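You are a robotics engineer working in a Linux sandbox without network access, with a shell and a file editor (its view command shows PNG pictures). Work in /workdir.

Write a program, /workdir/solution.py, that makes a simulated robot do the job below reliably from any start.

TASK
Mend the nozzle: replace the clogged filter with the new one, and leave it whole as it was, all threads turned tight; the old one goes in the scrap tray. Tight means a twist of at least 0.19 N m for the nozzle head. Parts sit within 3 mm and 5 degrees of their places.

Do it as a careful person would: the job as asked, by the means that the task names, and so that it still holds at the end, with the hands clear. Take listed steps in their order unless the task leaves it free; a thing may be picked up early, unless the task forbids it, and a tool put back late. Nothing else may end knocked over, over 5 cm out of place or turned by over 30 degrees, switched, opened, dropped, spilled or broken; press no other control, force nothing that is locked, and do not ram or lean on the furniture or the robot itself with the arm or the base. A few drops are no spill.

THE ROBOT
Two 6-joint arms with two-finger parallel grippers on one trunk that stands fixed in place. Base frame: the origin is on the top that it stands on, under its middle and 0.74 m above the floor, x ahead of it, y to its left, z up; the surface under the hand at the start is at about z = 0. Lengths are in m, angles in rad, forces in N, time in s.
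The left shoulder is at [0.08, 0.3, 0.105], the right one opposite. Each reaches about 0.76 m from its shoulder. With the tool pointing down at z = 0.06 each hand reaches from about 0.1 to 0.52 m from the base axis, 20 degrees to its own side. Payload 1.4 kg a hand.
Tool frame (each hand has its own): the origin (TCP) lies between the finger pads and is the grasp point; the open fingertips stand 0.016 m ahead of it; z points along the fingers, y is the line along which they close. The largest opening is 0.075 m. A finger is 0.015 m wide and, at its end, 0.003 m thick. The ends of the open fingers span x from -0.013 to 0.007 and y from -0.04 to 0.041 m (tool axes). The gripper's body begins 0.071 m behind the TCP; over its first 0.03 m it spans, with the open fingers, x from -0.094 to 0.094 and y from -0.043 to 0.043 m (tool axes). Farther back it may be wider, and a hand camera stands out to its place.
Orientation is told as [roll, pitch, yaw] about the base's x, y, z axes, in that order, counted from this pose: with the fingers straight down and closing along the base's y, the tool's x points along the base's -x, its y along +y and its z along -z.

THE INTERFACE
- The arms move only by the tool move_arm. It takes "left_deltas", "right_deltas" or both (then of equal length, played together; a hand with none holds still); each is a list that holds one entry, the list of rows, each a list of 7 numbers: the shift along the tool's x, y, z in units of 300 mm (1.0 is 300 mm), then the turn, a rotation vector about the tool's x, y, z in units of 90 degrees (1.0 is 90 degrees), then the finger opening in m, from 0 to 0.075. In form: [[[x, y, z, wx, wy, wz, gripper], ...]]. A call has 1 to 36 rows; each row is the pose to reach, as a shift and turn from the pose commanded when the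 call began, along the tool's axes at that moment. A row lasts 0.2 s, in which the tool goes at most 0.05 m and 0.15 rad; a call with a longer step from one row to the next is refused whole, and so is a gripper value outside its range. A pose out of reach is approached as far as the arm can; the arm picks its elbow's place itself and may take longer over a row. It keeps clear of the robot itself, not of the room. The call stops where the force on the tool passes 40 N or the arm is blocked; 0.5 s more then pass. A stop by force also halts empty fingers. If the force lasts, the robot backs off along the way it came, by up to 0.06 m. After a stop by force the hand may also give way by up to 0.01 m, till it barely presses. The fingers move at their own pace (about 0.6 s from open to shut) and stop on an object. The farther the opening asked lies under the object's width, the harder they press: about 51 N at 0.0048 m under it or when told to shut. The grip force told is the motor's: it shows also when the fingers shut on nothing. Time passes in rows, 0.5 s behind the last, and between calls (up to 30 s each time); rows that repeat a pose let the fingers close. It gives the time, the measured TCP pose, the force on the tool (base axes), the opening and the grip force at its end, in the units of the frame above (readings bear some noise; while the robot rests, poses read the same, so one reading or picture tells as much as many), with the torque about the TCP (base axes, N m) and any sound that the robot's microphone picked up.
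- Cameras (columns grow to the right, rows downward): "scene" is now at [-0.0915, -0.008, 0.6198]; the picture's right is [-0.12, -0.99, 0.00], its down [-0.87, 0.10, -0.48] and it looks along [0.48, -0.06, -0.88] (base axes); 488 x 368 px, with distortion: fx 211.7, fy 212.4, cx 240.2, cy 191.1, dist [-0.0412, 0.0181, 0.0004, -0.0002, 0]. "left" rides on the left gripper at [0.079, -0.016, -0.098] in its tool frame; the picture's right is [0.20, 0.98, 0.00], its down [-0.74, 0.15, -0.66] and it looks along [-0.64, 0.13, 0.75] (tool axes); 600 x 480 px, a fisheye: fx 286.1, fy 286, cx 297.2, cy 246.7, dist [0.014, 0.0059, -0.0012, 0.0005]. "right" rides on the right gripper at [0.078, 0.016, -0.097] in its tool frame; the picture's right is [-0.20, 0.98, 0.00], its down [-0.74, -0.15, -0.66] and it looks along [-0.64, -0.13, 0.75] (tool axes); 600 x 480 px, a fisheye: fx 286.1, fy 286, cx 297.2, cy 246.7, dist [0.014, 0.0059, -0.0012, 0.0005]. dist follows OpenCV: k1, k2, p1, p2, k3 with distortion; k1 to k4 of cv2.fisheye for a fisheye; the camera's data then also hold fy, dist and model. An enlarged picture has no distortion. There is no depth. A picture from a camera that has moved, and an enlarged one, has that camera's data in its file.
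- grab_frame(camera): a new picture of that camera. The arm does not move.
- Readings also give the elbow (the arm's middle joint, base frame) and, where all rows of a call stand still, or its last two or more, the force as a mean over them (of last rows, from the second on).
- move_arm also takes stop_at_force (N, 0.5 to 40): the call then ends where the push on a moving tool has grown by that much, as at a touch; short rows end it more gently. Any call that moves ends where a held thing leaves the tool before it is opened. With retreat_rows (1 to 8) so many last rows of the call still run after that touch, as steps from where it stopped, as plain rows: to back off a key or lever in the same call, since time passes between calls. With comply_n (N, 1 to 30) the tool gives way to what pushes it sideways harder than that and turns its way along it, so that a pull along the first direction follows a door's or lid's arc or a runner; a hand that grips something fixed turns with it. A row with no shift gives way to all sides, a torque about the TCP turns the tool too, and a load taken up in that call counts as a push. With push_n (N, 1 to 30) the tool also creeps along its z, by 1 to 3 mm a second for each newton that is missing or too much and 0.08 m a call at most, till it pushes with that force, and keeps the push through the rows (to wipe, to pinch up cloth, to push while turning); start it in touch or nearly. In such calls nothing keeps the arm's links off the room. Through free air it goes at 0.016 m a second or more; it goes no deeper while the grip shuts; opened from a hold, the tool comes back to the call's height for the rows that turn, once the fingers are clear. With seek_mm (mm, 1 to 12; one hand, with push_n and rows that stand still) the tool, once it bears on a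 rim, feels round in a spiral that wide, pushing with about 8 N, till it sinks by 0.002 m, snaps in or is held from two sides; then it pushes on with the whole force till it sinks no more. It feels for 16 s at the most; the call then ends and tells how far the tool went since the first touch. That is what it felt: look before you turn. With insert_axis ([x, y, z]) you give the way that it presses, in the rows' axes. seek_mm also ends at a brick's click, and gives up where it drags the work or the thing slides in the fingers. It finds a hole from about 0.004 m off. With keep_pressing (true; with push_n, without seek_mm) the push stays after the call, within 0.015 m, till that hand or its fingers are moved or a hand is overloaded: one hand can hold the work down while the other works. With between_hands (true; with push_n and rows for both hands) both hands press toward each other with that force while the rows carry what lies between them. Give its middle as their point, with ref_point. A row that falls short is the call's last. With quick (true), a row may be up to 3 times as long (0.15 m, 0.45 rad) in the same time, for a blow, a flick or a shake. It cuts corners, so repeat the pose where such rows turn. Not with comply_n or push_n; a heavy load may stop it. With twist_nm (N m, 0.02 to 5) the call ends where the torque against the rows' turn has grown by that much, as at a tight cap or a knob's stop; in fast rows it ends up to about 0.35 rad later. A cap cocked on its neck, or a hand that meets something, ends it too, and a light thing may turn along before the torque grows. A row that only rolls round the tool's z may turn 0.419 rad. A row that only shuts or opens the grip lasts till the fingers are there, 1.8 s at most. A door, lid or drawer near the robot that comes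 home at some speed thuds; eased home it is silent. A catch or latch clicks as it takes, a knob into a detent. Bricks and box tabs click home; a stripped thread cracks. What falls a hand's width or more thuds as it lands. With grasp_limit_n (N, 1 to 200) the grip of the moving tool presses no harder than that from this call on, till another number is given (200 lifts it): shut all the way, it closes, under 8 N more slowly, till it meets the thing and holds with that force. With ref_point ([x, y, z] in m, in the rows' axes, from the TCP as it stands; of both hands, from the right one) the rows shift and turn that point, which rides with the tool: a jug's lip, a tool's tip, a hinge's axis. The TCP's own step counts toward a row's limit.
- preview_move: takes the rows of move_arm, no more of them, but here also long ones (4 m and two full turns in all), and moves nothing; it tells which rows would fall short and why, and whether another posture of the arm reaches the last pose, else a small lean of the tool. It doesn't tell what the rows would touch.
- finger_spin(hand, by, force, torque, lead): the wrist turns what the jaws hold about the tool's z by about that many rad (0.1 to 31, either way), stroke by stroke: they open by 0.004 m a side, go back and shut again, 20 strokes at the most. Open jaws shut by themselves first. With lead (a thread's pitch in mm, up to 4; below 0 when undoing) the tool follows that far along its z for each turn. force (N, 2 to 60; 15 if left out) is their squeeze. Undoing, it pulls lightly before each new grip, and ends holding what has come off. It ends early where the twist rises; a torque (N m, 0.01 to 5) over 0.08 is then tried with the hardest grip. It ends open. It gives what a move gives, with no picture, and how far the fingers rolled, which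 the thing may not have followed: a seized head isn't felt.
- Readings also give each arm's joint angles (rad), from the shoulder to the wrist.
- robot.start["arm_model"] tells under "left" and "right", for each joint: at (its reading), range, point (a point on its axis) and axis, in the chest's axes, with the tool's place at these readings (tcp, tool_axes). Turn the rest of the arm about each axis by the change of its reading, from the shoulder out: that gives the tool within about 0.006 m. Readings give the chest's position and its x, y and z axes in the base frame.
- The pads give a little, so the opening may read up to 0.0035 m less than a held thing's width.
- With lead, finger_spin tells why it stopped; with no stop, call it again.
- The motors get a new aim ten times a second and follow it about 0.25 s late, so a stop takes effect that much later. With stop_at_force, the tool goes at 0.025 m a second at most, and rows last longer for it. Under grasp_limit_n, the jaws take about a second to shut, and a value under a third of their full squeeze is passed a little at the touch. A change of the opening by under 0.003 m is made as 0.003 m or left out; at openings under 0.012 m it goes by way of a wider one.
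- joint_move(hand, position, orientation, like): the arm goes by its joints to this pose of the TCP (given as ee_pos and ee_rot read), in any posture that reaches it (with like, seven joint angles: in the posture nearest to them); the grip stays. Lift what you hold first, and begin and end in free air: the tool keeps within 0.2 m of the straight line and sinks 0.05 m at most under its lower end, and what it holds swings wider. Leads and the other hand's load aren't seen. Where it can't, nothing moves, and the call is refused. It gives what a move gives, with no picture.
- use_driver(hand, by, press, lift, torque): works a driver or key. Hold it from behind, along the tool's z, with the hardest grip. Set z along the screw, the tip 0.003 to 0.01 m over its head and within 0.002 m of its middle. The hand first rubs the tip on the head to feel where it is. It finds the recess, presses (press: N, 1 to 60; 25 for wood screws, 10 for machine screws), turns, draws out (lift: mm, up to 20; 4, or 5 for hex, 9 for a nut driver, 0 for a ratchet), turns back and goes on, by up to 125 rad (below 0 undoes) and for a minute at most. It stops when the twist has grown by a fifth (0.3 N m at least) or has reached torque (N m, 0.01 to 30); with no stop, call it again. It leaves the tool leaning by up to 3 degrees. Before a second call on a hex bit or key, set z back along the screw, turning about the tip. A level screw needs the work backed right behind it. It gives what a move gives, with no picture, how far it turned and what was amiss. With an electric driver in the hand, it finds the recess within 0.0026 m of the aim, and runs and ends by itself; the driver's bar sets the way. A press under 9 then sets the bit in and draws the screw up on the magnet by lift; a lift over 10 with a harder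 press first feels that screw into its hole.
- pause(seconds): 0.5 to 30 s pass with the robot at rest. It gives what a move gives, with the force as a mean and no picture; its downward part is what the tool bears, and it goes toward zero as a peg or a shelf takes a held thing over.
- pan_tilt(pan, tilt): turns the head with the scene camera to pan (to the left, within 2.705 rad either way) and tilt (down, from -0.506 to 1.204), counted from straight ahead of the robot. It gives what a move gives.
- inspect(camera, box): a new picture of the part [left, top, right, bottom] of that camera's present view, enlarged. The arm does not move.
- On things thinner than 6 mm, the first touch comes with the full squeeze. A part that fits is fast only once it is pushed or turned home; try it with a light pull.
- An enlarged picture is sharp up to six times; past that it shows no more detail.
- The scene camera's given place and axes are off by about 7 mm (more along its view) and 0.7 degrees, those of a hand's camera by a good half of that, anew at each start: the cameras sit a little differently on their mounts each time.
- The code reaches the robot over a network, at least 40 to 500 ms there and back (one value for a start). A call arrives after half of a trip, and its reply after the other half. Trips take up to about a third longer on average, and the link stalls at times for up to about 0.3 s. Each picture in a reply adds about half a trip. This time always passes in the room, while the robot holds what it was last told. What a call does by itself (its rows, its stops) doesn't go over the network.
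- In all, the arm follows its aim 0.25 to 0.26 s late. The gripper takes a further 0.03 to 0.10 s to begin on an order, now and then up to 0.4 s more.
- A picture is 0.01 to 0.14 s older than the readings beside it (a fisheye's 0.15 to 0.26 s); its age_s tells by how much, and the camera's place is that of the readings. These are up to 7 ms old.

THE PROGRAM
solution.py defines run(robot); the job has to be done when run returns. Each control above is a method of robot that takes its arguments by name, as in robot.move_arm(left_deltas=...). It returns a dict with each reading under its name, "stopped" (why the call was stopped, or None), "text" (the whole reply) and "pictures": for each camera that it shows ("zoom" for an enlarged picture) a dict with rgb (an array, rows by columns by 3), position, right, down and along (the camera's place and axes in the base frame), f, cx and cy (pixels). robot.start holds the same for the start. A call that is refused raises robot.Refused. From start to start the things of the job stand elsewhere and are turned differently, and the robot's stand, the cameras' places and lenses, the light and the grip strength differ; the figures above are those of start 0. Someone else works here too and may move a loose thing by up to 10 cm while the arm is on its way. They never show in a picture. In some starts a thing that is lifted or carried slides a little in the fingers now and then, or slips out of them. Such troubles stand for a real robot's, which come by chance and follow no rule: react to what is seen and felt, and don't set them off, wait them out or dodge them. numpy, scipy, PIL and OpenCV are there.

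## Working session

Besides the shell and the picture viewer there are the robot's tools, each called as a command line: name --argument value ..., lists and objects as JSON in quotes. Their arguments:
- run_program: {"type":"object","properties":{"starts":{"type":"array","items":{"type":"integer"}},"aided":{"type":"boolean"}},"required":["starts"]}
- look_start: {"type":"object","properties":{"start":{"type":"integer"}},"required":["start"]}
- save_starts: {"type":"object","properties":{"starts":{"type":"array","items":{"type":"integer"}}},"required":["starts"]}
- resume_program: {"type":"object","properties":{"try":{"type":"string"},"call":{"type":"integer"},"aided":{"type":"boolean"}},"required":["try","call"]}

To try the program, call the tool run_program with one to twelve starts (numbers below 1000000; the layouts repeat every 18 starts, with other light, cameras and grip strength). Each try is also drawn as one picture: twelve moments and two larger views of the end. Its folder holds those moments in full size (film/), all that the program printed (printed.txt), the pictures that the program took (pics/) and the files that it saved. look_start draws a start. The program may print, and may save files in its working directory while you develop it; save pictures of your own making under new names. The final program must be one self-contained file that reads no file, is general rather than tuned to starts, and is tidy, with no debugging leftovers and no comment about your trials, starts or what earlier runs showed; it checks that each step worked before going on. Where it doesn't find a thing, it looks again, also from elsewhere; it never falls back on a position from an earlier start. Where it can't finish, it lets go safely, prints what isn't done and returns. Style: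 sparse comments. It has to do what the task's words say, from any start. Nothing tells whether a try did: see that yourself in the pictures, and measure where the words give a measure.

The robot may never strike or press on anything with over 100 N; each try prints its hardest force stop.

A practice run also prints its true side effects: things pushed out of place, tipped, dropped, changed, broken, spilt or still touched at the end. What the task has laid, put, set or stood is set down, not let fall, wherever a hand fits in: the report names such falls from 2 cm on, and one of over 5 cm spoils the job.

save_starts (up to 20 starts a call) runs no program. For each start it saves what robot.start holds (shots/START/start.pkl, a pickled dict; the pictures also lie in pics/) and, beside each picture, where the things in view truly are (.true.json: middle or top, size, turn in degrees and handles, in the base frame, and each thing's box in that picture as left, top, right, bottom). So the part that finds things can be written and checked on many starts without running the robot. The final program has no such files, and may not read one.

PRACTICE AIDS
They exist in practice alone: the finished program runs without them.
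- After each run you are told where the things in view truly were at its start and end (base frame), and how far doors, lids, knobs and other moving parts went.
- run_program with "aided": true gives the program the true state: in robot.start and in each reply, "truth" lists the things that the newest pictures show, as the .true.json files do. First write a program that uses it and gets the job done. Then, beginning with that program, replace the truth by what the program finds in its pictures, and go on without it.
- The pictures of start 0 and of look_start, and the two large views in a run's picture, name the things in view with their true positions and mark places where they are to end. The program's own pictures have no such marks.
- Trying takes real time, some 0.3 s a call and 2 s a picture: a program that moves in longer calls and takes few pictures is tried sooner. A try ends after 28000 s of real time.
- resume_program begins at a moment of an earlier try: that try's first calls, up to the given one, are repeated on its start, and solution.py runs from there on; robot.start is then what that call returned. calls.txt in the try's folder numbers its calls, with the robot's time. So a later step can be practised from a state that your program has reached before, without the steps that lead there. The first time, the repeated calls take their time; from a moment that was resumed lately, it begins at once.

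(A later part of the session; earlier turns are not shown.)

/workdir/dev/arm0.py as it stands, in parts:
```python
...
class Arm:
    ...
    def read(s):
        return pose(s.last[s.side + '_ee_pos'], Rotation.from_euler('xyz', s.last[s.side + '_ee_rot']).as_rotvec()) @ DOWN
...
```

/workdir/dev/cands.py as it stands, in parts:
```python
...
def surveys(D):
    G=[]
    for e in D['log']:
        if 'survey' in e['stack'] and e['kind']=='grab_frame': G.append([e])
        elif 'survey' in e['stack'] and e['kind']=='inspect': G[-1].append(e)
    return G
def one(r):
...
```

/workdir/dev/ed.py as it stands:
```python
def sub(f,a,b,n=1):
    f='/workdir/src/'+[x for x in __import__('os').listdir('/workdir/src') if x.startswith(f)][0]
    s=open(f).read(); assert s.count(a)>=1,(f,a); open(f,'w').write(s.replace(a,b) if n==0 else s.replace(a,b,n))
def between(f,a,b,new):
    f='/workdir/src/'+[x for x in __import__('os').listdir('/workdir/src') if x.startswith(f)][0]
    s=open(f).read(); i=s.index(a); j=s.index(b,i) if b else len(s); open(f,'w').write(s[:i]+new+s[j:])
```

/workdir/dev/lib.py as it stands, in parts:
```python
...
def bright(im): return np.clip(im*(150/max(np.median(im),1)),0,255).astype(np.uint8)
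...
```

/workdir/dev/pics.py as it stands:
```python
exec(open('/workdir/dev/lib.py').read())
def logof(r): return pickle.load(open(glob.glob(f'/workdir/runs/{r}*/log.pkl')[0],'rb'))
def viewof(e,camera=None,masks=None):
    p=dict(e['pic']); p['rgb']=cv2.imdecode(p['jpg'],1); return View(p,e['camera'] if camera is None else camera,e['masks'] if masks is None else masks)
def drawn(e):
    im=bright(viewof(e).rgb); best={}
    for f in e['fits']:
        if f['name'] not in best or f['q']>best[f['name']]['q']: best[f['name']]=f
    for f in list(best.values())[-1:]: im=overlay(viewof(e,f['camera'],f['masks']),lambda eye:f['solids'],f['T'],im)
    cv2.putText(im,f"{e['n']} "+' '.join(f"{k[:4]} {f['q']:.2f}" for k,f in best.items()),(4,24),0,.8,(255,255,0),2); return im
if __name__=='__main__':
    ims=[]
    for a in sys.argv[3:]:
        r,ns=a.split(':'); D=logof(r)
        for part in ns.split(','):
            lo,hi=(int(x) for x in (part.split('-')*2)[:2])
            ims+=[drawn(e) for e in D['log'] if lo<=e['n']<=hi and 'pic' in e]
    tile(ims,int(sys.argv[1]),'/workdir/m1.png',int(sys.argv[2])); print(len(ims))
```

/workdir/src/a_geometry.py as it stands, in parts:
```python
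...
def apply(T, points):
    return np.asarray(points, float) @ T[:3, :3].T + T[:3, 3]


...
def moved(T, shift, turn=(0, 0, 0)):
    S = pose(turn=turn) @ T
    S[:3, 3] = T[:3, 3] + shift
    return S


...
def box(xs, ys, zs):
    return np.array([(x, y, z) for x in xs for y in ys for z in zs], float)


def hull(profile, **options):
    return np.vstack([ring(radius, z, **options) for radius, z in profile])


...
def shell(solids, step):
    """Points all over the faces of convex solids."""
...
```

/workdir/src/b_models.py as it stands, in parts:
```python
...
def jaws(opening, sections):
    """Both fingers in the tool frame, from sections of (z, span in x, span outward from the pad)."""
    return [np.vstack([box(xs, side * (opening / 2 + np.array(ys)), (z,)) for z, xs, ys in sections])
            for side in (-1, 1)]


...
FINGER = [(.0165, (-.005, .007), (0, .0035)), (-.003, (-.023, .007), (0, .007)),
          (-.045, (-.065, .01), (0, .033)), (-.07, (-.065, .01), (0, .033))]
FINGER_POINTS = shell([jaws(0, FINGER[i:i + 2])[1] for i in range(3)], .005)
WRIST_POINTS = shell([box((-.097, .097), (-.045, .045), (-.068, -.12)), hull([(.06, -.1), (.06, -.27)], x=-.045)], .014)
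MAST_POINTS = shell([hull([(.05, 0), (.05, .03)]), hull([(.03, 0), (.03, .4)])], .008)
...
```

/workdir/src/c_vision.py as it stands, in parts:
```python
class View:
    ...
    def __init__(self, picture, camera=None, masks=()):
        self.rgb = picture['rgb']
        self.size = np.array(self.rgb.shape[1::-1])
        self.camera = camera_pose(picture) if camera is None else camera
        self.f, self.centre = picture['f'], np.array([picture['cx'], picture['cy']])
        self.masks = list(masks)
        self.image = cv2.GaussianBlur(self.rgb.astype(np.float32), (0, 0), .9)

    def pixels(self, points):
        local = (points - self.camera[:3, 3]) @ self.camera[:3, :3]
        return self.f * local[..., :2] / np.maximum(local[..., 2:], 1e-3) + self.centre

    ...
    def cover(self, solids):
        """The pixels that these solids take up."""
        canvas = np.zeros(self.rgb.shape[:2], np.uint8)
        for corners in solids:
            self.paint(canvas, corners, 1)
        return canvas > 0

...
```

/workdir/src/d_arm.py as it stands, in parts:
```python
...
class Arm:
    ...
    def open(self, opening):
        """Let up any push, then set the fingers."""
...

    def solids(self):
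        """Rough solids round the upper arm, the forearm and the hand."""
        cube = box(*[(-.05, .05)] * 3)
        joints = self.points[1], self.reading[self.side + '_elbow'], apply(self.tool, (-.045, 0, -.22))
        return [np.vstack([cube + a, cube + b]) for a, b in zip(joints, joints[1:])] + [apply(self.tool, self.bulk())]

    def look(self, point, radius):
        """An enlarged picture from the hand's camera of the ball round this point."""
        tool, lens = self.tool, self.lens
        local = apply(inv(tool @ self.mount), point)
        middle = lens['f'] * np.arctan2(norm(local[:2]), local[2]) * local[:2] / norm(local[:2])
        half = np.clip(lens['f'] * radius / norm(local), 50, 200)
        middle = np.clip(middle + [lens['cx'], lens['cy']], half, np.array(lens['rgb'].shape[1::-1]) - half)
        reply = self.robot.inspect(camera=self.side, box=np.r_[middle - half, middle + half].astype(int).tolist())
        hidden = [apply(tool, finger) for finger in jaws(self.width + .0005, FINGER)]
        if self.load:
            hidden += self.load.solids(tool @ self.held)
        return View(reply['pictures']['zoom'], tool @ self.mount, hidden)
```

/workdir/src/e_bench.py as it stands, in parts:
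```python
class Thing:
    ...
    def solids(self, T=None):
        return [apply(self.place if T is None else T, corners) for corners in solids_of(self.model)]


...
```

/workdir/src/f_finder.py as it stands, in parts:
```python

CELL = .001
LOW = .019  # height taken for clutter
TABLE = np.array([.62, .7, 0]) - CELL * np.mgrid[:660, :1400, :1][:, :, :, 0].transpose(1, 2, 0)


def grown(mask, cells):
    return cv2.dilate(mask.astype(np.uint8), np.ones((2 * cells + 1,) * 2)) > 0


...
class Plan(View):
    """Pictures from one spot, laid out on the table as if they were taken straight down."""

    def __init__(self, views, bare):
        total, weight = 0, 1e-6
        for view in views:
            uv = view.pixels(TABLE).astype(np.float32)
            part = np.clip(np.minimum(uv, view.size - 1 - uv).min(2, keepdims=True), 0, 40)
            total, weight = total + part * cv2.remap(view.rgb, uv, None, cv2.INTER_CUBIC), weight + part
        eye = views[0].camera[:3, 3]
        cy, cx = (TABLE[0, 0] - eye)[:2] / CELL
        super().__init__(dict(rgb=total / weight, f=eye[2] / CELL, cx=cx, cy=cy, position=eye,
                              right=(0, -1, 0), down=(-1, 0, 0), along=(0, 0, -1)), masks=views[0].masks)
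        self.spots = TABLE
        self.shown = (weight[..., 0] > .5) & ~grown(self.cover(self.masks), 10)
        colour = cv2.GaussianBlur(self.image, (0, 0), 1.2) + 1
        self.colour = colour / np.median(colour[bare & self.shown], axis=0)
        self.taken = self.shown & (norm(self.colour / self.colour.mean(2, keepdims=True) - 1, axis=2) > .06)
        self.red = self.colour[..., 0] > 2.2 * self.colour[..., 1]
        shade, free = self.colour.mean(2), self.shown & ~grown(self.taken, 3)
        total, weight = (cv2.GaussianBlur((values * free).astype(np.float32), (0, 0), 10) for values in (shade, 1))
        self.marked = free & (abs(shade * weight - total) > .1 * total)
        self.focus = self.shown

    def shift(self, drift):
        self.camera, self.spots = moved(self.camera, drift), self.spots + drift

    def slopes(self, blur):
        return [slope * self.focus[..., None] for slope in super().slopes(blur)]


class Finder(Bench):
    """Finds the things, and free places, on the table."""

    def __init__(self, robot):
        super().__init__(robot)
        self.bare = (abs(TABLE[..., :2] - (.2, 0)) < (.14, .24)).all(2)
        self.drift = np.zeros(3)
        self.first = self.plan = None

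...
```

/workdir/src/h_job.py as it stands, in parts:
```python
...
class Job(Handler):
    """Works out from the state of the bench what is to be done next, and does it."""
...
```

```bash
cd /workdir; cat src/h_job* dev/tail.py dev/drop.py
```

```text
STROKE = 1.75  # half the wrist's turn in one stroke
TIGHT = .29  # twist beyond that of free running, with a margin for the joints' friction


class Job(Handler):
    """Works out from the state of the bench what is to be done next, and does it."""

    def __init__(self, robot):
        super().__init__(robot)
        self.terminal = None  # which way the band's terminal pointed at first, in the nozzle's frame
        self.threaded, self.tight, self.aligned = True, False, False

    def round_head(self, start, end, rise=0.):
        """Joint angles that turn the left hand about the nozzle's axis."""
        bearing = self.left.bearing(self.nozzle[:3, 3]) - heading(self.nozzle[:3, 0])
        height = self.head.seat + self.head.play + self.head.waists[0][0] - .002
        return [self.left.reach(self.nozzle @ grasp_pose((height + done * rise) * UP, bearing + start + done * (end - start)))
                for done in np.linspace(0, 1, int(abs(end - start) / .125) + 2)]

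    def regrip(self, angle, force=200):
        """Open the fingers round the head, turn the hand to this angle and grip it there."""
        arm = self.left
        arm.open(.058)
        arm.follow(self.round_head(wrap(heading(arm.target[:3, 1]) - np.pi / 2 - arm.bearing(self.nozzle[:3, 3])), angle))
        arm.settle(arm.target, .002)
        self.grip(arm, self.head, force)

    def unscrew(self):
        arm, head = self.left, self.head
        self.tight = False
        for stroke in range(16):
            self.regrip(-STROKE)
            arm.follow(self.round_head(-STROKE, STROKE, .001))
            self.threaded = self.threaded and stroke < 3
            head.place = self.nozzle @ pose((head.seat + head.play) * UP, (heading(arm.tool[:3, 1]) - np.pi / 2) * UP)
            if not self.threaded and self.pull(arm, head):
                return True
        return False

    def screw_in(self):
        """Turn the head in strokes; wherever it resists, go on in small steps till the twist is well over what is asked."""
        arm, running = self.left, [.1]
        self.threaded = True
        for stroke in range(24):
            self.regrip(STROKE, 36 if stroke < 16 else 200)
            twists = [0.]
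            for angle in STROKE - np.arange(1, 16) * .06:
                arm.follow(self.round_head(angle, angle)[-1:])
                twists.append(arm.twist - np.median(running))
                if np.mean(twists[-2:]) > TIGHT:
                    return True
                if len(twists) > 3 and np.mean(twists[-3:]) < .05:
                    break
            if not arm.follow(self.round_head(angle, -STROKE, -.004), twist_nm=.17):
                running.append(arm.twist)
        return False

    def tighten(self):
        arm, head = self.left, self.head
        if not self.approach(arm, head):
            raise Trouble('the hand has no room at the nozzle head')
        stopped = self.screw_in()
        self.release(arm, head, .068)
        self.tight = stopped and head in self.stack and (inv(self.nozzle) @ head.place)[2, 3] < head.seat + .0025
        if not self.tight:
            self.stack = [part for part in self.stack if part is not head]
            raise Trouble('the nozzle head does not screw home')

    def take(self, arm, part, goals):
        """Take a part up so that it can go to one of the goals; False if this arm cannot."""
        if not self.approach(arm, part, goals):
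            return False
        if part is self.head and part in self.stack:
            free = self.unscrew()
        else:
            self.grip(arm, part)
            free = self.pull(arm, part)
        if not free:
            raise Trouble(f'the {part.name} does not come free')
        return True

    def park(self, part, user):
        """Stand a part on a free place for its next user; failing that, lay it so that it can be stood up."""
        for upright in (True, False):
            for arm in self.arms:
                goals = self.places(part, arm, user, upright)
                if self.take(arm, part, goals):
                    self.set_down(arm, goals)
                    return
        self.forget(part)
        raise Trouble(f'no hand can take the {part.name}')

    def tray_places(self, arm, *inwards):
        middle = apply(self.tray.place, .004 * UP)
        fans = [arm.fan(pose(middle - inward * toward(arm.bearing(middle)))) for inward in inwards]
        return fans + [[T @ self.old.lying for T in fan] for fan in fans]

    def scrap(self):
        for arm in self.arms:
            if self.take(arm, self.old, self.tray_places(arm, .005)):
                self.overlook(arm, self.tray.middle())
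                if not self.see(arm, self.tray, [self.tray.place], .03):
                    self.find(self.tray)
                self.set_down(arm, self.tray_places(arm, .005, .018, .03))
                return
        self.park(self.old, self.right)

    def scrapped(self):
        return self.old.place is not None and self.over_tray(self.old.middle()) and self.old.lowest(self.old.place) < .024

    def mount(self, part):
        arm, upright = self.left, tilt(part.place) < .3
        seat = self.nozzle @ pose((part.seat + part.play) * UP)
        goals = [arm.fan(seat)]
        if part is self.band:
            goals.insert(0, [spun(seat, self.terminal)])
            if upright and norm(part.middle() - arm.base) < .45:
                self.see_terminal(arm)
        if upright and self.take(arm, part, goals):
            self.insert(arm, goals)
        else:
            self.park(part, arm)

    def terminal_heading(self):
        self.bring_in(self.left)
        self.see_terminal(self.left)
        return heading((inv(self.nozzle) @ self.band.place)[:3, 0])

    def note_terminal(self):
        self.terminal = self.terminal_heading()

    def align_band(self):
        """Turn the band on the nozzle till its terminal points as it did."""
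        arm, band = self.left, self.band
        turn = np.clip(wrap(self.terminal - self.terminal_heading()), -1, 1)
        self.aligned = abs(turn) < .035
        if not self.aligned:
            if not self.approach(arm, band, [[spun(band.place, turn)]]):
                raise Trouble('the hand has no room to turn the heater band')
            self.grip(arm, band)
            held = inv(arm.tool) @ band.place
            arm.settle(spun(band.place, turn) @ inv(held), .002)
            self.note(band, arm.tool @ held)
            self.release(arm, band, WIDE)

    def next_step(self):
        """The step that is due, with its arguments; None when the job is done."""
        for thing in self.things:
            if thing.place is None and thing.misses < 2:
                return self.find, thing
            if thing.place is None and thing is not self.old:
                return None
        if self.terminal is None:
            return self.note_terminal,
        wanted = [self.new, self.head] + [self.band] * bool(self.tight)
        cocked = [part for part in self.standing()[2:] if part not in self.stack and self.over_nozzle(part.middle())]
        if cocked or self.stack != wanted[:len(self.stack)]:
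            part = (cocked or self.stack)[-1]
            return (self.scrap,) if part is self.old else (self.park, part, self.left)
        if self.old.place is not None and not self.scrapped():
            return self.scrap,
        if self.stack != wanted:
            return self.mount, wanted[len(self.stack)]
        if not self.tight:
            return self.tighten,
        return None if self.aligned else (self.align_band,)

    def attempt(self, step, *arguments):
        try:
            step(*arguments)
        except (Trouble, self.robot.Refused) as trouble:
            print(f'Trouble: {trouble}.')
            return False
        return True

    def mend(self):
        troubles = 0
        for _ in range(50):
            step = self.next_step()
            if step is None or troubles > 12:
                break
            if not self.attempt(*step):
                troubles += 1
                if not any(self.attempt(self.withdraw) for _ in range(4)):
                    break
        for arm in self.arms:
            self.attempt(self.rest, arm)
        for done, task in ((self.scrapped(), 'the clogged filter is not in the scrap tray'),
                           (self.new in self.stack, 'the new filter is not in the nozzle'),
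                           (self.tight, 'the nozzle head is not screwed tight'),
                           (self.aligned and self.band in self.stack, 'the heater band is not back as it was')):
            if not done:
                print(f'Not done: {task}.')


def run(robot):
    Job(robot).mend()


import pickle as _pk, time as _tm, traceback as _tb, sys as _sys
_LOG = []; _STEPS = []
def _stack():
    f = _sys._getframe(2); o = []
    while f and len(o) < 9:
        o.append(f.f_code.co_name); f = f.f_back
    return [x for x in o if not x.startswith(('_', '<'))]
class _Robot:
    def __init__(s, r): s._r = r; s.start = r.start; s.Refused = r.Refused; s.n = 0; s.t = 0
    def __getattr__(s, k):
        def call(**a):
            r = getattr(s._r, k)(**a); s.n += 1; s.t = r.get('t', s.t)
            e = {x: y for x, y in r.items() if x not in ('pictures', 'text') and not x.startswith('chest')}
            e['sound'] = [l for l in r['text'].split('\n') if 'sound' in l]
            if e['sound']: print('SOUND', s.n, e['sound'][0][-60:])
            _LOG.append(dict(kind=k, n=s.n, args={x: y for x, y in a.items() if 'deltas' not in x}, reply=e, stack=_stack()))
            return r
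        return call
_init, _fit = View.__init__, View.fit
def _i(s, picture, *a, **k):
    _init(s, picture, *a, **k)
    if isinstance(s, Plan): return
    s._pic = {x: y for x, y in picture.items() if x != 'rgb'}
    s._pic['jpg'] = cv2.imencode('.jpg', picture['rgb'], [1, 97, cv2.IMWRITE_JPEG_SAMPLING_FACTOR, cv2.IMWRITE_JPEG_SAMPLING_FACTOR_444])[1]
    if _LOG and _LOG[-1]['kind'] in ('inspect', 'grab_frame') and 'pic' not in _LOG[-1]: s._e = _LOG[-1]; s._e.update(pic=s._pic, camera=s.camera, masks=s.masks, fits=[])
def _f(s, model, T, *a, **k):
    r = _fit(s, model, T, *a, **k)
    if hasattr(s, '_e'): s._e['fits'].append(dict(solids=model(apply(inv(r[0]), s.camera[:3, 3])), guess=T, T=r[0], q=r[1], camera=s.camera, masks=s.masks, name=model.__qualname__, stack=_stack()))
    return r
View.__init__, View.fit = _i, _f
_send = Arm.send
def _se(s, *a, **k):
    goal = s.aim
    try: return _send(s, *a, **k)
    finally: _LOG[-1].update(goal=s.forward(goal), tool=s.tool, held=s.held if s.load else None, load=s.load and s.load.name, side=s.side, qgoal=goal, q=s.joints, sag=s.sag, command=s.command, offsets=s.offsets)
Arm.send = _se
_attempt = Job.attempt
def _at(s, step, *a):
    n, c = s.robot.n, _tm.process_time(); name = step.__name__ + ''.join(' ' + x.name for x in a if hasattr(x, 'name'))
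    places = {t.name: t.place for t in s.things}
    try:
        ok = _attempt(s, step, *a)
        if not ok: print('  at', s.robot.n, name)
        return ok
    finally: _STEPS.append(dict(name=name, n0=n, n1=s.robot.n, t=s.robot.t, cpu=_tm.process_time() - c, places=places, clutter=s.clutter.astype('f4'), stack=[p.name for p in s.stack], terminal=s.terminal))
Job.attempt = _at
_cand = Finder.candidates
def _ca(s, plan, thing):
    r = _cand(s, plan, thing); _LOG[-1].setdefault('cands', []).append((thing.name, r, plan.camera[:3, 3]))
    return r
Finder.candidates = _ca
_see = Bench.see
def _sv(s, arm, thing, guesses, span, doubt=False):
    r = _see(s, arm, thing, guesses, span, doubt); e = _LOG[-1]
    best = sorted(e['fits'], key=lambda f: -f['q'])[:2]
    e['see'] = dict(thing=thing.name, guesses=np.array(guesses, 'f4'), span=span, doubt=doubt, ok=r, T=thing.place, proof=_PROOFS[:], nozzle=s.nozzle, tray=s.tray.place)
    if r: best = [dict(best[0], T=thing.place, q=max(_PROOFS), solids=thing.model(apply(inv(thing.place), e['camera'][:3, 3])))]
    elif _PROOFS: best = [dict(best[0], T=_BEST[0][0], q=_BEST[0][1], solids=thing.model(apply(inv(_BEST[0][0]), e['camera'][:3, 3])))]
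    e['fits'] = best
    return r
Bench.see = _sv
_PROOFS = []; _BEST = []; _search, _proof = View.search, View.proof
def _sr(s, *a):
    r = _search(s, *a); _PROOFS[:] = [r[1]]; _BEST[:] = [r]; return r
def _pr(s, *a):
    r = _proof(s, *a); _PROOFS.append(r); return r
View.search, View.proof = _sr, _pr
_run = run
def run(robot):
    t = _tm.process_time(); r = _Robot(robot)
    try: _run(r)
    except Exception: print(_tb.format_exc()[-900:])
    print('calls', r.n, 'steps', len(_STEPS), 'cpu', round(_tm.process_time() - t))
    _pk.dump(dict(log=_LOG, steps=_STEPS, start=robot.start), open('log.pkl', 'wb'))


_P = .5
_send2, _plan = Arm.send, {}
def _sd(s, commands, **k):
    if 'rng' not in _plan: _plan['rng'] = np.random.default_rng(int(s.robot.start['pictures']['scene']['rgb'].sum()))
    rng, st = _plan['rng'], _stack()
    if s.load and 'withdraw' not in st:
        key = (s.load.name, 'mount' in _plan['step'])
        if key not in _plan: _plan[key] = rng.choice(['lift', 'travel', 'travel', 'line_up']) if rng.random() < _P else None
        if _plan[key] and (_plan[key] in st or _plan[key] == 'line_up' and 'set_down' in st and 'settle' in st):
            _plan[key] = None
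            path = s.sweep([s.command] + commands); part = s.load
            _send2(s, path[:rng.integers(len(path)) + 1]); s.aim = s.joints
            print('DROP', s.robot.n, part.name, ((s.tool @ s.held)[:3, 3] * 1000).round().astype(int))
            s.load, s.opening = None, min(s.width + .012, WIDE); _send2(s, [s.command]); s.load, s.opening = part, 0.
            return _send2(s, [s.command])
    return _send2(s, commands, **k)
Arm.send = _sd
_at2 = Job.attempt
def _ad(s, step, *a):
    _plan['step'] = step.__name__
    return _at2(s, step, *a)
Job.attempt = _ad
```

```bash
cd /workdir; cat dev/steps.py dev/cands.py dev/mc.py dev/lib.py | head -170; python dev/steps.py 023_start28 023_start31 | cut -c1-160
```

```text
exec(open('/workdir/dev/show.py').read().split("if __name__")[0])
for r in sys.argv[1:]:
    D=load(r); print(r)
    for s in D['steps']:
        print(f"  {s['n0']}-{s['n1']} t{s['t']:.0f} cpu{s['cpu']:.0f}",s['name'],[x[:4] for x in s['stack']],{k[:4]+k[-2:]:(None if v is None else (v[:3,3]*1000).round().astype(int).tolist()+[round(tilt(v),2)]) for k,v in s['places'].items() if k.split()[-1] in s['name']},'' if s['terminal'] is None else round(s['terminal'],3))
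exec(open('/workdir/dev/pics.py').read().split("if __name__=='__main__':\n    ims")[0])
import time
NM={'filter':'new filter'}
def surveys(D):
    G=[]
    for e in D['log']:
        if 'survey' in e['stack'] and e['kind']=='grab_frame': G.append([e])
        elif 'survey' in e['stack'] and e['kind']=='inspect': G[-1].append(e)
    return G
def one(r):
    D=logof(r); out=[]
    class R: start=D['start']
    G=surveys(D); seen=set(); J=Job(R); bare=J.bare
    tn=[t for t in D['start']['truth'] if t['name']=='nozzle head'][0]['centre']
    first=Plan([viewof(e) for e in G[0][1:]],bare)
    for g in G:
        n=g[-1]['n']; k=[i for i,s in enumerate(D['steps']) if s['n0']<n<=s['n1']][0]; s=D['steps'][k]
        if g is G[0]: k=2; s=D['steps'][2]
        if not s['name'].startswith('find') or s['places']['nozzle'] is None: continue
        for t in J.things:
            t.place=s['places'][t.name]; L=[x['places'][t.name] for x in D['steps'][:k+1] if x['places'][t.name] is not None]; t.last=L[-1] if L else None
        thing=[t for t in J.things if s['name']=='find '+t.name][0]; thing.place=None
        tr=[t for t in g[0]['reply'].get('truth',[]) if NM.get(t['name'],t['name'])==thing.name and 'centre' in t]
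        c=np.array(tr[0]['centre'])+np.r_[J.nozzle[:2,3]-tn[:2],0] if tr else np.zeros(3)
        key=(thing.name,tuple((c/.02).round()))
        if key in seen: continue
        seen.add(key); t0=time.time()
        J.first=first; J.plan=Plan([viewof(e) for e in g[1:]],~first.taken) if g is not G[0] else first
        C=J.candidates(J.plan,thing)
        out.append(f"{r[2:]}:{n} {thing.name[:4]} {I(c*1000)} d={[int(1000*norm((thing.middle(T)-c)[:2])) for T in C]} {time.time()-t0:.0f}s")
    return out
def I(v): return '['+' '.join(f'{x:.0f}' for x in v)+']'
if __name__=='__main__':
    from multiprocessing import Pool
    rs=[p.split('/')[-2]+'/../'+p.split('/')[-2] for p in []] or [p.split('/')[-2] for p in sorted(sum((glob.glob(f'/workdir/runs/{a}*/log.pkl') for a in sys.argv[1:]),[]))]
    with Pool(2) as P:
        for o in P.imap(one,rs): print(' | '.join(x.replace('_start','/') for x in o),flush=True)
exec(open('/workdir/dev/cands.py').read().split("def one(r)")[0])
def I(v): return '['+' '.join(f'{x:.0f}' for x in v)+']'
def job(r,k=4):
    D=logof(r)
    class R: start=D['start']
    J=Job(R); s=D['steps'][k]
    for t in J.things: t.place=s['places'][t.name]
    for a in J.arms:
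        b=.8*np.sign(a.base[1]); q=a.solve(grasp_pose(a.base+.2*toward(b)+.16*UP,b,.1)); a.reading=dict(a.reading); v=np.zeros(7); v[JOINTS]=q; a.reading[a.side+'_joint angles']=v; a.aim=a.command=q
    J.first=J.plan=Plan([viewof(e) for e in surveys(D)[0][1:]],J.bare)
    J.plan.shift(J.nozzle[:3,3]*(1,1,0)-D['log'][15 if len(surveys(D)[0])==13 else 18].get('cands',[e for e in D['log'] if 'cands' in e][0]['cands'])[0][1][0][:3,3]*(1,1,0))
    J.chart()
    return J
def can(J,part):
    for upright in (True,False):
        for arm in J.arms:
            goals=J.places(part,arm,J.left,upright)
            c=J.easiest(arm,part,J.grasps(part,part.place),lambda held:J.landing(arm,part,held,goals))
            if c: return arm.side[0]+'UL'[not upright]+('' if part.breadth(c[1])==2*part.radius else 'x')
    return '--'
if __name__=='__main__':
    J=job(sys.argv[1]); part=getattr(J,sys.argv[2]); rng=np.random.default_rng(0)
    J.stack=[p for p in J.stack if J.parts.index(p)<J.parts.index(part) and part not in (J.old,J.new)]
    for p,o in ((J.band,(0,.2,0)),(J.head,(.1,.15,0))):
        if p not in J.stack: p.place=pose(J.nozzle[:3,3]+o)
    if J.old not in J.stack: J.old.place=pose(J.tray.place[:3,3])
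    import collections; C=collections.defaultdict(list); t0=time.time(); bad=[]; ob=J.obstacles(J.left,part); slow=0
    while time.time()-t0<float(sys.argv[3]):
        xy=J.nozzle[:2,3]+rng.normal(0,.1,2)
        T=pose((*xy,0))@part.attitudes[rng.integers(1,len(part.attitudes))]
        if xy[0]<.03: continue
        d=ob.query(apply(T,part.points))[0].min()
        if d<.003 or (abs(apply(inv(J.nozzle),part.middle(T)))[:2]<(.045,.065)).all() or ob.query(part.middle(T)+.003*UP)[0]<part.radius: continue
        if d>.012 and rng.random()<.8: continue
        part.place=T; t=time.time(); r=can(J,part); slow=max(slow,time.time()-t); C[min(int(d/.012),2),round(tilt(T),1)].append(r)
        if r=='--': bad.append(I(part.middle(T)*1000)+'%d'%np.degrees(heading(T[:3,2])))
    for k in sorted(C): print(sys.argv[2],k[0]*12,'mm',k[1],dict(collections.Counter(C[k])))
    print('nozzle',I(J.nozzle[:3,3]*1000),'slowest %.0f'%slow,*bad[:8])
import sys,glob,pickle,json
sys.path.insert(0,'/workdir/dev')
from util import load,draw,tile
import util
from scipy.spatial.transform import Rotation
exec(''.join(open(f).read() for f in sorted(glob.glob('/workdir/src/[a-z]_*.py'))))
def bright(im): return np.clip(im*(150/max(np.median(im),1)),0,255).astype(np.uint8)
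def overlay(v,model,T,im=None):
    im=bright(v.rgb) if im is None else im
    X,n,c=v.outline(model,T)
    if len(X)==0: return im
    uv=v.pixels(apply(T,X)); off,g=v.edges(uv,n,c,2)
    for p,ok in zip(uv,(abs(off)<1.2)&(g>.012)): cv2.circle(im,tuple(np.round(p*16).astype(int)),13,(0,255,0) if ok else (255,0,0),-1,cv2.LINE_AA,4)
    return im
def ba(items,P,free,reaches,prior=.003):
    """items: view, model(P), T, optional group (shared pose correction), sigma"""
    groups=sorted({it.setdefault('group',id(it)) for it in items},key=str); m=len(free); P0=dict(P)
    X0={g:np.zeros(6) for g in groups}
    for it in items: it.setdefault('T0',it['T']); X0[it['group']]=gap(np.eye(4),inv(it['T0'])@it['T'])
    for reach in reaches:
        N=m+6*len(groups); H=np.zeros((N,N)); G=np.zeros(N)
        for it in items:
            v=it['view']; a=m+6*groups.index(it['group']); x=X0[it['group']]; T=it['T0']@pose(x[:3],x[3:])
            eye=apply(inv(T),v.camera[:3,3]); S=it['model'](P,eye); X,n,c=v.outline(lambda e:S,T)
            if len(X)<5: continue
            # derivative of each point by the dimensions: from the two corners of its side
            V=np.vstack([s[0] for s in S]); dV=np.array([(np.vstack([s[0] for s in it['model']({**P,k:P[k]+1e-4},eye)])-V)/1e-4 for k in free])
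            A=[];B=[];o=0
            for s in S:
                i=cv2.convexHull(v.pixels(apply(T,s[0])).astype(np.float32),returnPoints=False)[:,0]+o; o+=len(s[0])
                if s[1] is not None: A+=list(i);B+=list(np.roll(i,-1))
            A=np.array(A);B=np.array(B); D=V[B]-V[A]; t=np.clip(((X[:,None]-V[A])*D).sum(2)/((D*D).sum(1)+1e-18),0,1)
            j=norm(V[A]+t[...,None]*D-X[:,None],axis=2).argmin(1); t=t[np.arange(len(X)),j][:,None]
            dX=dV[:,A[j]]*(1-t)+dV[:,B[j]]*t if m else []
            f=lambda T,X:(v.pixels(apply(T,X))*n).sum(1); b=f(T,X)
            off,g=v.edges(v.pixels(apply(T,X)),n,c,reach); r=-off
            w=np.clip(g/.03,0,1)**2/(1+(r/max(1,reach/2.5))**2)**2/4
            J=np.zeros((len(X),N))
            for k in range(m): J[:,k]=(f(T,X+1e-5*dX[k])-b)/1e-5
            for k,e in enumerate(np.eye(6)*1e-5): J[:,a+k]=(f(it['T0']@pose((x+e)[:3],(x+e)[3:]),X)-b)/1e-5
            H+=J.T@(J*w[:,None]); G+=J.T@(w*r); it['q']=np.mean((abs(r)<1.2)&(g>.012))
        for g in groups:
            it=[i for i in items if i['group']==g][0]; s=np.array(it.get('sigma',[.01]*3+[.05]*3)); i=np.arange(6)+m+6*groups.index(g)
            H[i,i]+=s**-2; G[i]+=X0[g]/s**2
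        i=np.arange(m); H[i,i]+=prior**-2; G[i]+=np.array([P[k]-P0[k] for k in free])/prior**2
        x=-np.linalg.solve(H,G)
        for j,k in enumerate(free): P[k]+=x[j]
        for a,g in enumerate(groups): X0[g]=X0[g]+x[m+6*a:m+6*a+6]
    for it in items: x=X0[it['group']]; it['T']=it['T0']@pose(x[:3],x[3:])
    print({k:round(float(P[k]),5) for k in free}); print([round(float(it.get('q',0)),2) for it in items])
    return X0
def undistort(p,f=572,c=(300,240),size=(600,480)):
    """pinhole picture from a raw fisheye"""
    K=np.array([[p['f'],0,p['cx']],[0,p['fy'],p['cy']],[0,0,1]]); Kn=np.array([[f,0,c[0]],[0,f,c[1]],[0,0,1.]])
    return {**p,'rgb':cv2.fisheye.undistortImage(p['rgb'],K,np.array(p['dist']),Knew=Kn,new_size=size),'f':f,'cx':c[0],'cy':c[1]}
023_start28
  0-28 t42 cpu17 find nozzle ['clog', 'nozz', 'heat'] {'nozzle': None} 
  28-30 t48 cpu3 find scrap tray ['clog', 'nozz', 'heat'] {'scraay': None} 
  30-32 t61 cpu12 find new filter ['clog', 'nozz', 'heat'] {'cloger': [263, 207, 54, np.float64(0.0)], 'new er': None} 
  32-36 t66 cpu3 note_terminal ['clog', 'nozz', 'heat'] {} -0.008
  36-60 t106 cpu5 park heater band ['clog', 'nozz'] {'heatnd': [264, 209, 63, np.float64(0.0)]} -0.008
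  60-141 t305 cpu4 park nozzle head ['clog'] {'nozzle': [263, 207, 0, np.float64(0.01)], 'nozzad': [264, 207, 74, np.float64(0.01)]} -0.008
  141-163 t344 cpu12 scrap [] {} -0.008
  163-165 t353 cpu6 withdraw [] {} -0.008
  165-185 t516 cpu194 find clogged filter [] {'cloger': None, 'new er': [312, 102, 1, np.float64(0.01)]} -0.008
  185-228 t607 cpu7 mount new filter ['new '] {'cloger': [375, -15, 14, np.float64(1.56)], 'new er': [312, 102, 1, np.float64(0.01)]} -0.008
  228-268 t664 cpu2 mount nozzle head ['new ', 'nozz'] {'nozzle': [264, 208, 0, np.float64(0.01)], 'nozzad': [341, 457, 2, np.float64(0.02)]} -0.008
  268-352 t887 cpu3 tighten ['new ', 'nozz'] {} -0.008
  352-370 t923 cpu1 mount heater band ['new ', 'nozz'] {'heatnd': [291, 360, 0, np.float64(0.02)]} -0.008
  370-372 t926 cpu0 withdraw ['new ', 'nozz'] {} -0.008
  372-527 t1502 cpu265 find heater band ['new ', 'nozz'] {'heatnd': None} -0.008
  527-527 t1502 cpu0 withdraw ['new ', 'nozz'] {} -0.008
  527-672 t2020 cpu273 find heater band ['new ', 'nozz'] {'heatnd': None} -0.008
  672-672 t2020 cpu0 withdraw ['new ', 'nozz'] {} -0.008
  672-673 t2036 cpu0 rest ['new ', 'nozz'] {} -0.008
  673-673 t2036 cpu0 rest ['new ', 'nozz'] {} -0.008
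023_start31
  0-28 t46 cpu16 find nozzle ['clog', 'nozz', 'heat'] {'nozzle': None} 
  28-30 t52 cpu3 find scrap tray ['clog', 'nozz', 'heat'] {'scraay': None} 
  30-32 t66 cpu12 find new filter ['clog', 'nozz', 'heat'] {'cloger': [322, 109, 54, np.float64(0.0)], 'new er': None} 
  32-36 t72 cpu2 note_terminal ['clog', 'nozz', 'heat'] {} -0.006
  36-70 t128 cpu7 park heater band ['clog', 'nozz'] {'heatnd': [323, 109, 63, np.float64(0.0)]} -0.006
  70-71 t133 cpu0 withdraw ['clog', 'nozz'] {} -0.006
  71-90 t150 cpu9 find heater band ['clog', 'nozz'] {'heatnd': None} -0.006
  90-169 t519 cpu194 park nozzle head ['clog'] {'nozzle': [323, 108, 0, np.float64(0.01)], 'nozzad': [324, 108, 74, np.float64(0.01)]} -0.006
  169-200 t568 cpu12 scrap [] {} -0.006
  200-218 t599 cpu2 mount new filter [] {'cloger': [264, -187, 10, np.float64(0.01)], 'new er': [412, 34, -1, np.float64(0.01)]} -0.006
  218-221 t603 cpu0 withdraw [] {} -0.006
  221-242 t622 cpu8 find new filter ['new '] {'cloger': [264, -187, 10, np.float64(0.01)], 'new er': None} -0.006
  242-278 t670 cpu1 mount nozzle head ['new ', 'nozz'] {'nozzle': [322, 109, -1, np.float64(0.01)], 'nozzad': [196, 106, 2, np.float64(0.01)]} -0.006
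  278-362 t877 cpu4 tighten ['new ', 'nozz'] {} -0.006
  362-378 t909 cpu1 mount heater band ['new ', 'nozz'] {'heatnd': [286, 265, -2, np.float64(0.01)]} -0.006
  378-381 t915 cpu0 withdraw ['new ', 'nozz'] {} -0.006
  381-529 t1417 cpu262 find heater band ['new ', 'nozz'] {'heatnd': None} -0.006
  529-529 t1417 cpu0 withdraw ['new ', 'nozz'] {} -0.006
  529-669 t1926 cpu267 find heater band ['new ', 'nozz'] {'heatnd': None} -0.006
  669-669 t1926 cpu0 withdraw ['new ', 'nozz'] {} -0.006
  669-670 t1946 cpu0 rest ['new ', 'nozz'] {} -0.006
  670-670 t1946 cpu0 rest ['new ', 'nozz'] {} -0.006
```

```bash
cd /workdir; cat > /tmp/v.py <<'E'
exec(open('/workdir/dev/cands.py').read().split("def one(r)")[0])
ims=[]
for r in ['023_start28','023_start31','023_start24','023_start18','023_start32','023_start26']:
    D=logof(r); G=surveys(D); e=G[-1][0]
    v=viewof(e); ims.append(bright(v.rgb))
    if r.endswith('28'):
        class R: start=D['start']
        J=Job(R); print(J.left.base,J.left.points.round(3),J.left.limits.round(2))
cv2.imwrite('/workdir/m1.png',np.vstack([np.hstack(ims[:3]),np.hstack(ims[3:])])[...,::-1])
E
OMP_NUM_THREADS=1 python /tmp/v.py
```

```text
[0.0599 0.3    0.    ] [[0.06  0.3   0.064]
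 [0.08  0.3   0.105]
 [0.193 0.299 0.343]
 [0.444 0.296 0.365]
 [0.483 0.296 0.291]
 [0.443 0.296 0.256]] [[-2.58  3.02]
 [-1.54  2.06]
 [ 0.03  3.05]
 [-1.54  1.54]
 [ 0.03  3.11]
 [-2.06  2.06]]
```

View /workdir/m1.png

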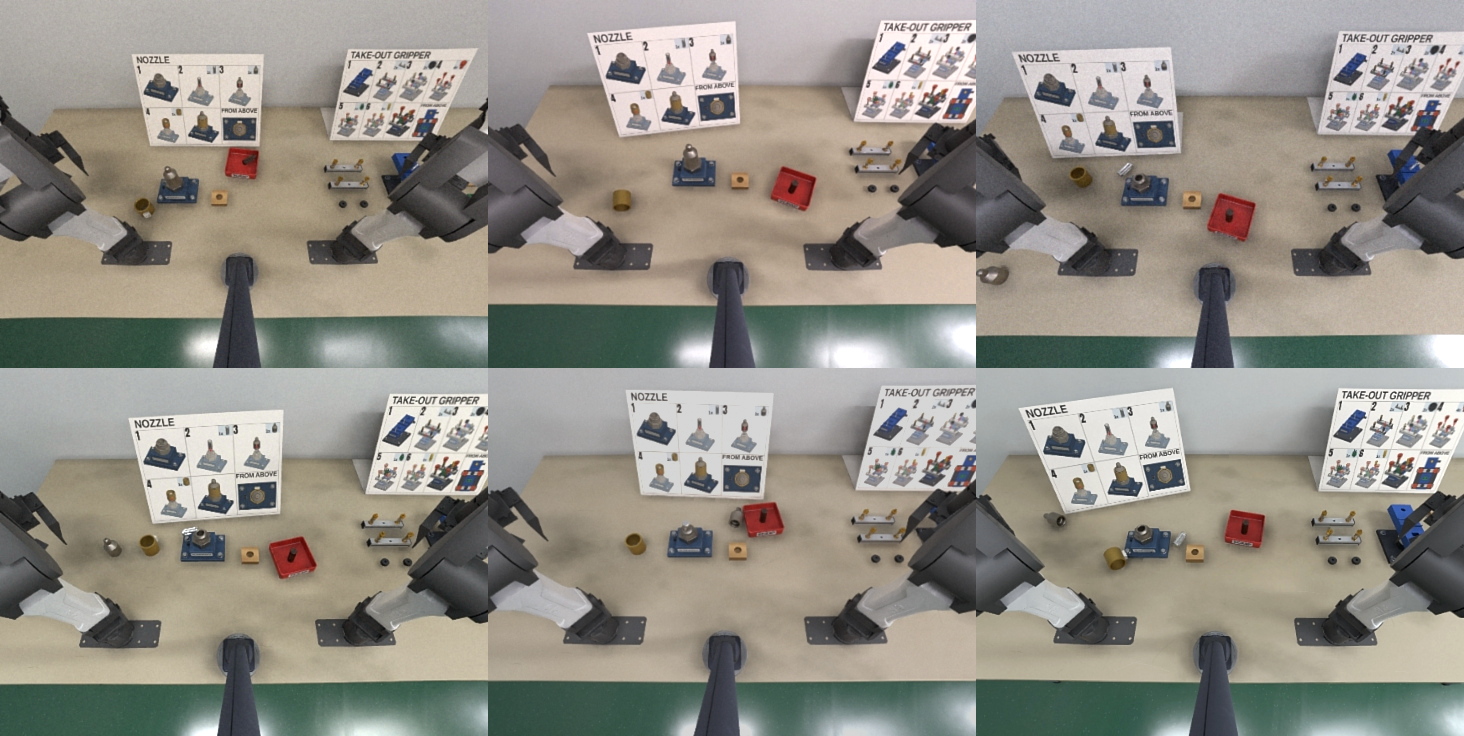

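```bash
cd /workdir; rm -rf old/src_023; cp -r src old/src_023; cat > /tmp/e1.py <<'E'
exec(open('/workdir/dev/ed.py').read())
sub('c',"""        self.masks = list(masks)
        self.image = cv2.GaussianBlur(self.rgb.astype(np.float32), (0, 0), .9)
""","""        self.masks = list(masks)

    @cached_property
    def image(self):
        return cv2.GaussianBlur(self.rgb.astype(np.float32), (0, 0), .9)
""")
between('d','    def solids(self):','    def look(',"""    def solids(self):
        \"\"\"Rough solids round the foot, the upper arm, the forearm and the hand.\"\"\"
        ball = hull([(.028, -.028), (.04, 0), (.028, .028)], n=12)
        joints = self.base, self.points[1], self.reading[self.side + '_elbow'], apply(self.tool, (-.045, 0, -.22))
        hand = [apply(self.tool, solid) for solid in jaws(self.width, FINGER) + WRIST]
        return [np.vstack([ball + a, ball + b]) for a, b in zip(joints, joints[1:])] + hand + [FOOT + self.base]

""")
between('b','WRIST_POINTS =',None,"""WRIST = [box((-.097, .097), (-.045, .045), (-.068, -.12)), hull([(.06, -.1), (.06, -.27)], x=-.045)]
FOOT = box((-.04, .04), (-.105, .105), (0, .022))
WRIST_POINTS = shell(WRIST, .014)
MAST_POINTS = shell([hull([(.05, 0), (.05, .03)]), hull([(.03, 0), (.03, .4)])], .008)
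SHOULDER_POINTS = shell([FOOT, hull([(.07, 0), (.075, .1), (.06, .15), (.02, .175)])], .008)
""")
between('f','CELL = .001','def grown',"""CELL = .001
CORNER, CELLS = np.array([.62, .7, 0]), (1400, 660)  # the far left corner of the table's plan, and its size
LOW = .019  # height taken for clutter


""")
between('f','    def __init__(self, views, bare):','    def slopes(',"""    def __init__(self, views, bare):
        total, weight = 0, 1e-6
        for view in views:
            lens = np.c_[np.eye(3, 2) * view.f, (*view.centre, 1)] @ view.camera[:3, :3].T
            warp = lens @ np.c_[(0, -CELL, 0), (-CELL, 0, 0), CORNER - view.camera[:3, 3]]
            inset = np.minimum.outer(*(np.minimum(np.arange(n), np.arange(n)[::-1]) for n in view.rgb.shape[:2]))
            part, rgb = (cv2.warpPerspective(image, warp, CELLS, flags=cv2.INTER_CUBIC | cv2.WARP_INVERSE_MAP)
                         for image in (inset.clip(0, 40).astype(np.uint8), view.rgb))
            part = part[..., None].astype(np.float32)
            total, weight = total + part * rgb, weight + part
        eye = views[0].camera[:3, 3]
        cy, cx = (CORNER - eye)[:2] / CELL
        super().__init__(dict(rgb=(total / weight + .5).astype(np.uint8), f=eye[2] / CELL, cx=cx, cy=cy, position=eye,
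                              right=(0, -1, 0), down=(-1, 0, 0), along=(0, 0, -1)), masks=views[0].masks)
        self.corner = CORNER
        self.focus = self.shown = (weight[..., 0] > .5) & ~self.cover(self.masks)
        bare = self.cover([box((.06, .34), (-.24, .24), (0,))]) if bare is None else bare
        colour = cv2.GaussianBlur(self.image, (0, 0), 1.2) + 1
        self.colour = colour / np.median(colour[bare & self.shown], axis=0)
        self.taken = self.shown & (norm(self.colour / self.colour.mean(2, keepdims=True) - 1, axis=2) > .06)
        self.red = self.colour[..., 0] > 2.2 * self.colour[..., 1]
        shade, free = self.colour.mean(2), self.shown & ~grown(self.taken, 3)
        total, weight = (cv2.GaussianBlur((values * free).astype(np.float32), (0, 0), 10) for values in (shade, 1))
        self.marked = free & (abs(shade * weight - total) > .1 * total)

    def shift(self, drift):
        self.camera, self.corner = moved(self.camera, drift), self.corner + drift

    def spots(self, mask, step):
        \"\"\"Points of the table, so many cells apart, where a mask holds.\"\"\"
        return self.corner - CELL * step * np.argwhere(mask[::step, ::step, None])

""")
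E
python /tmp/e1.py
cat > /tmp/v.py <<'E'
exec(open('/workdir/dev/cands.py').read().split("def one(r)")[0])
def masks(J,e):
    for a in J.arms: a.reading=e
    return J.left.solids()+J.right.solids()
ims=[]
for r in ['023_start28','023_start31','023_start24','023_start26']:
    D=logof(r); G=surveys(D); g=G[-1]
    class R: start=D['start']
    J=Job(R); rd=[e['reply'] for e in D['log'][:g[0]['n']] if 'left_elbow' in e['reply']][-1]
    for a in J.arms:
        o=[e['offsets'] for e in D['log'][:g[0]['n']] if e.get('side')==a.side]
        if o: a.offsets=o[-1]
    m=masks(J,rd); V=[viewof(e) for e in g[1:]]
    for v in V: v.masks=m
    t=time.time(); P=Plan(V,None); print(time.time()-t); im=bright(P.rgb).copy(); c,_=cv2.findContours(P.shown.astype('u1'),cv2.RETR_LIST,cv2.CHAIN_APPROX_NONE); cv2.drawContours(im,c,-1,(0,0,255),2)
    ims.append(cv2.resize(im,None,fx=.55,fy=.55,interpolation=cv2.INTER_AREA))
cv2.imwrite('/workdir/m1.png',np.vstack([np.hstack(ims[:2]),np.hstack(ims[2:])])[...,::-1])
E
sed -i 's/self.bare = (abs(TABLE.*/self.bare = None/' src/f_finder.py
OMP_NUM_THREADS=1 python /tmp/v.py
```

```text
0.23329567909240723
0.22091221809387207
0.21421098709106445
0.21741557121276855
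```

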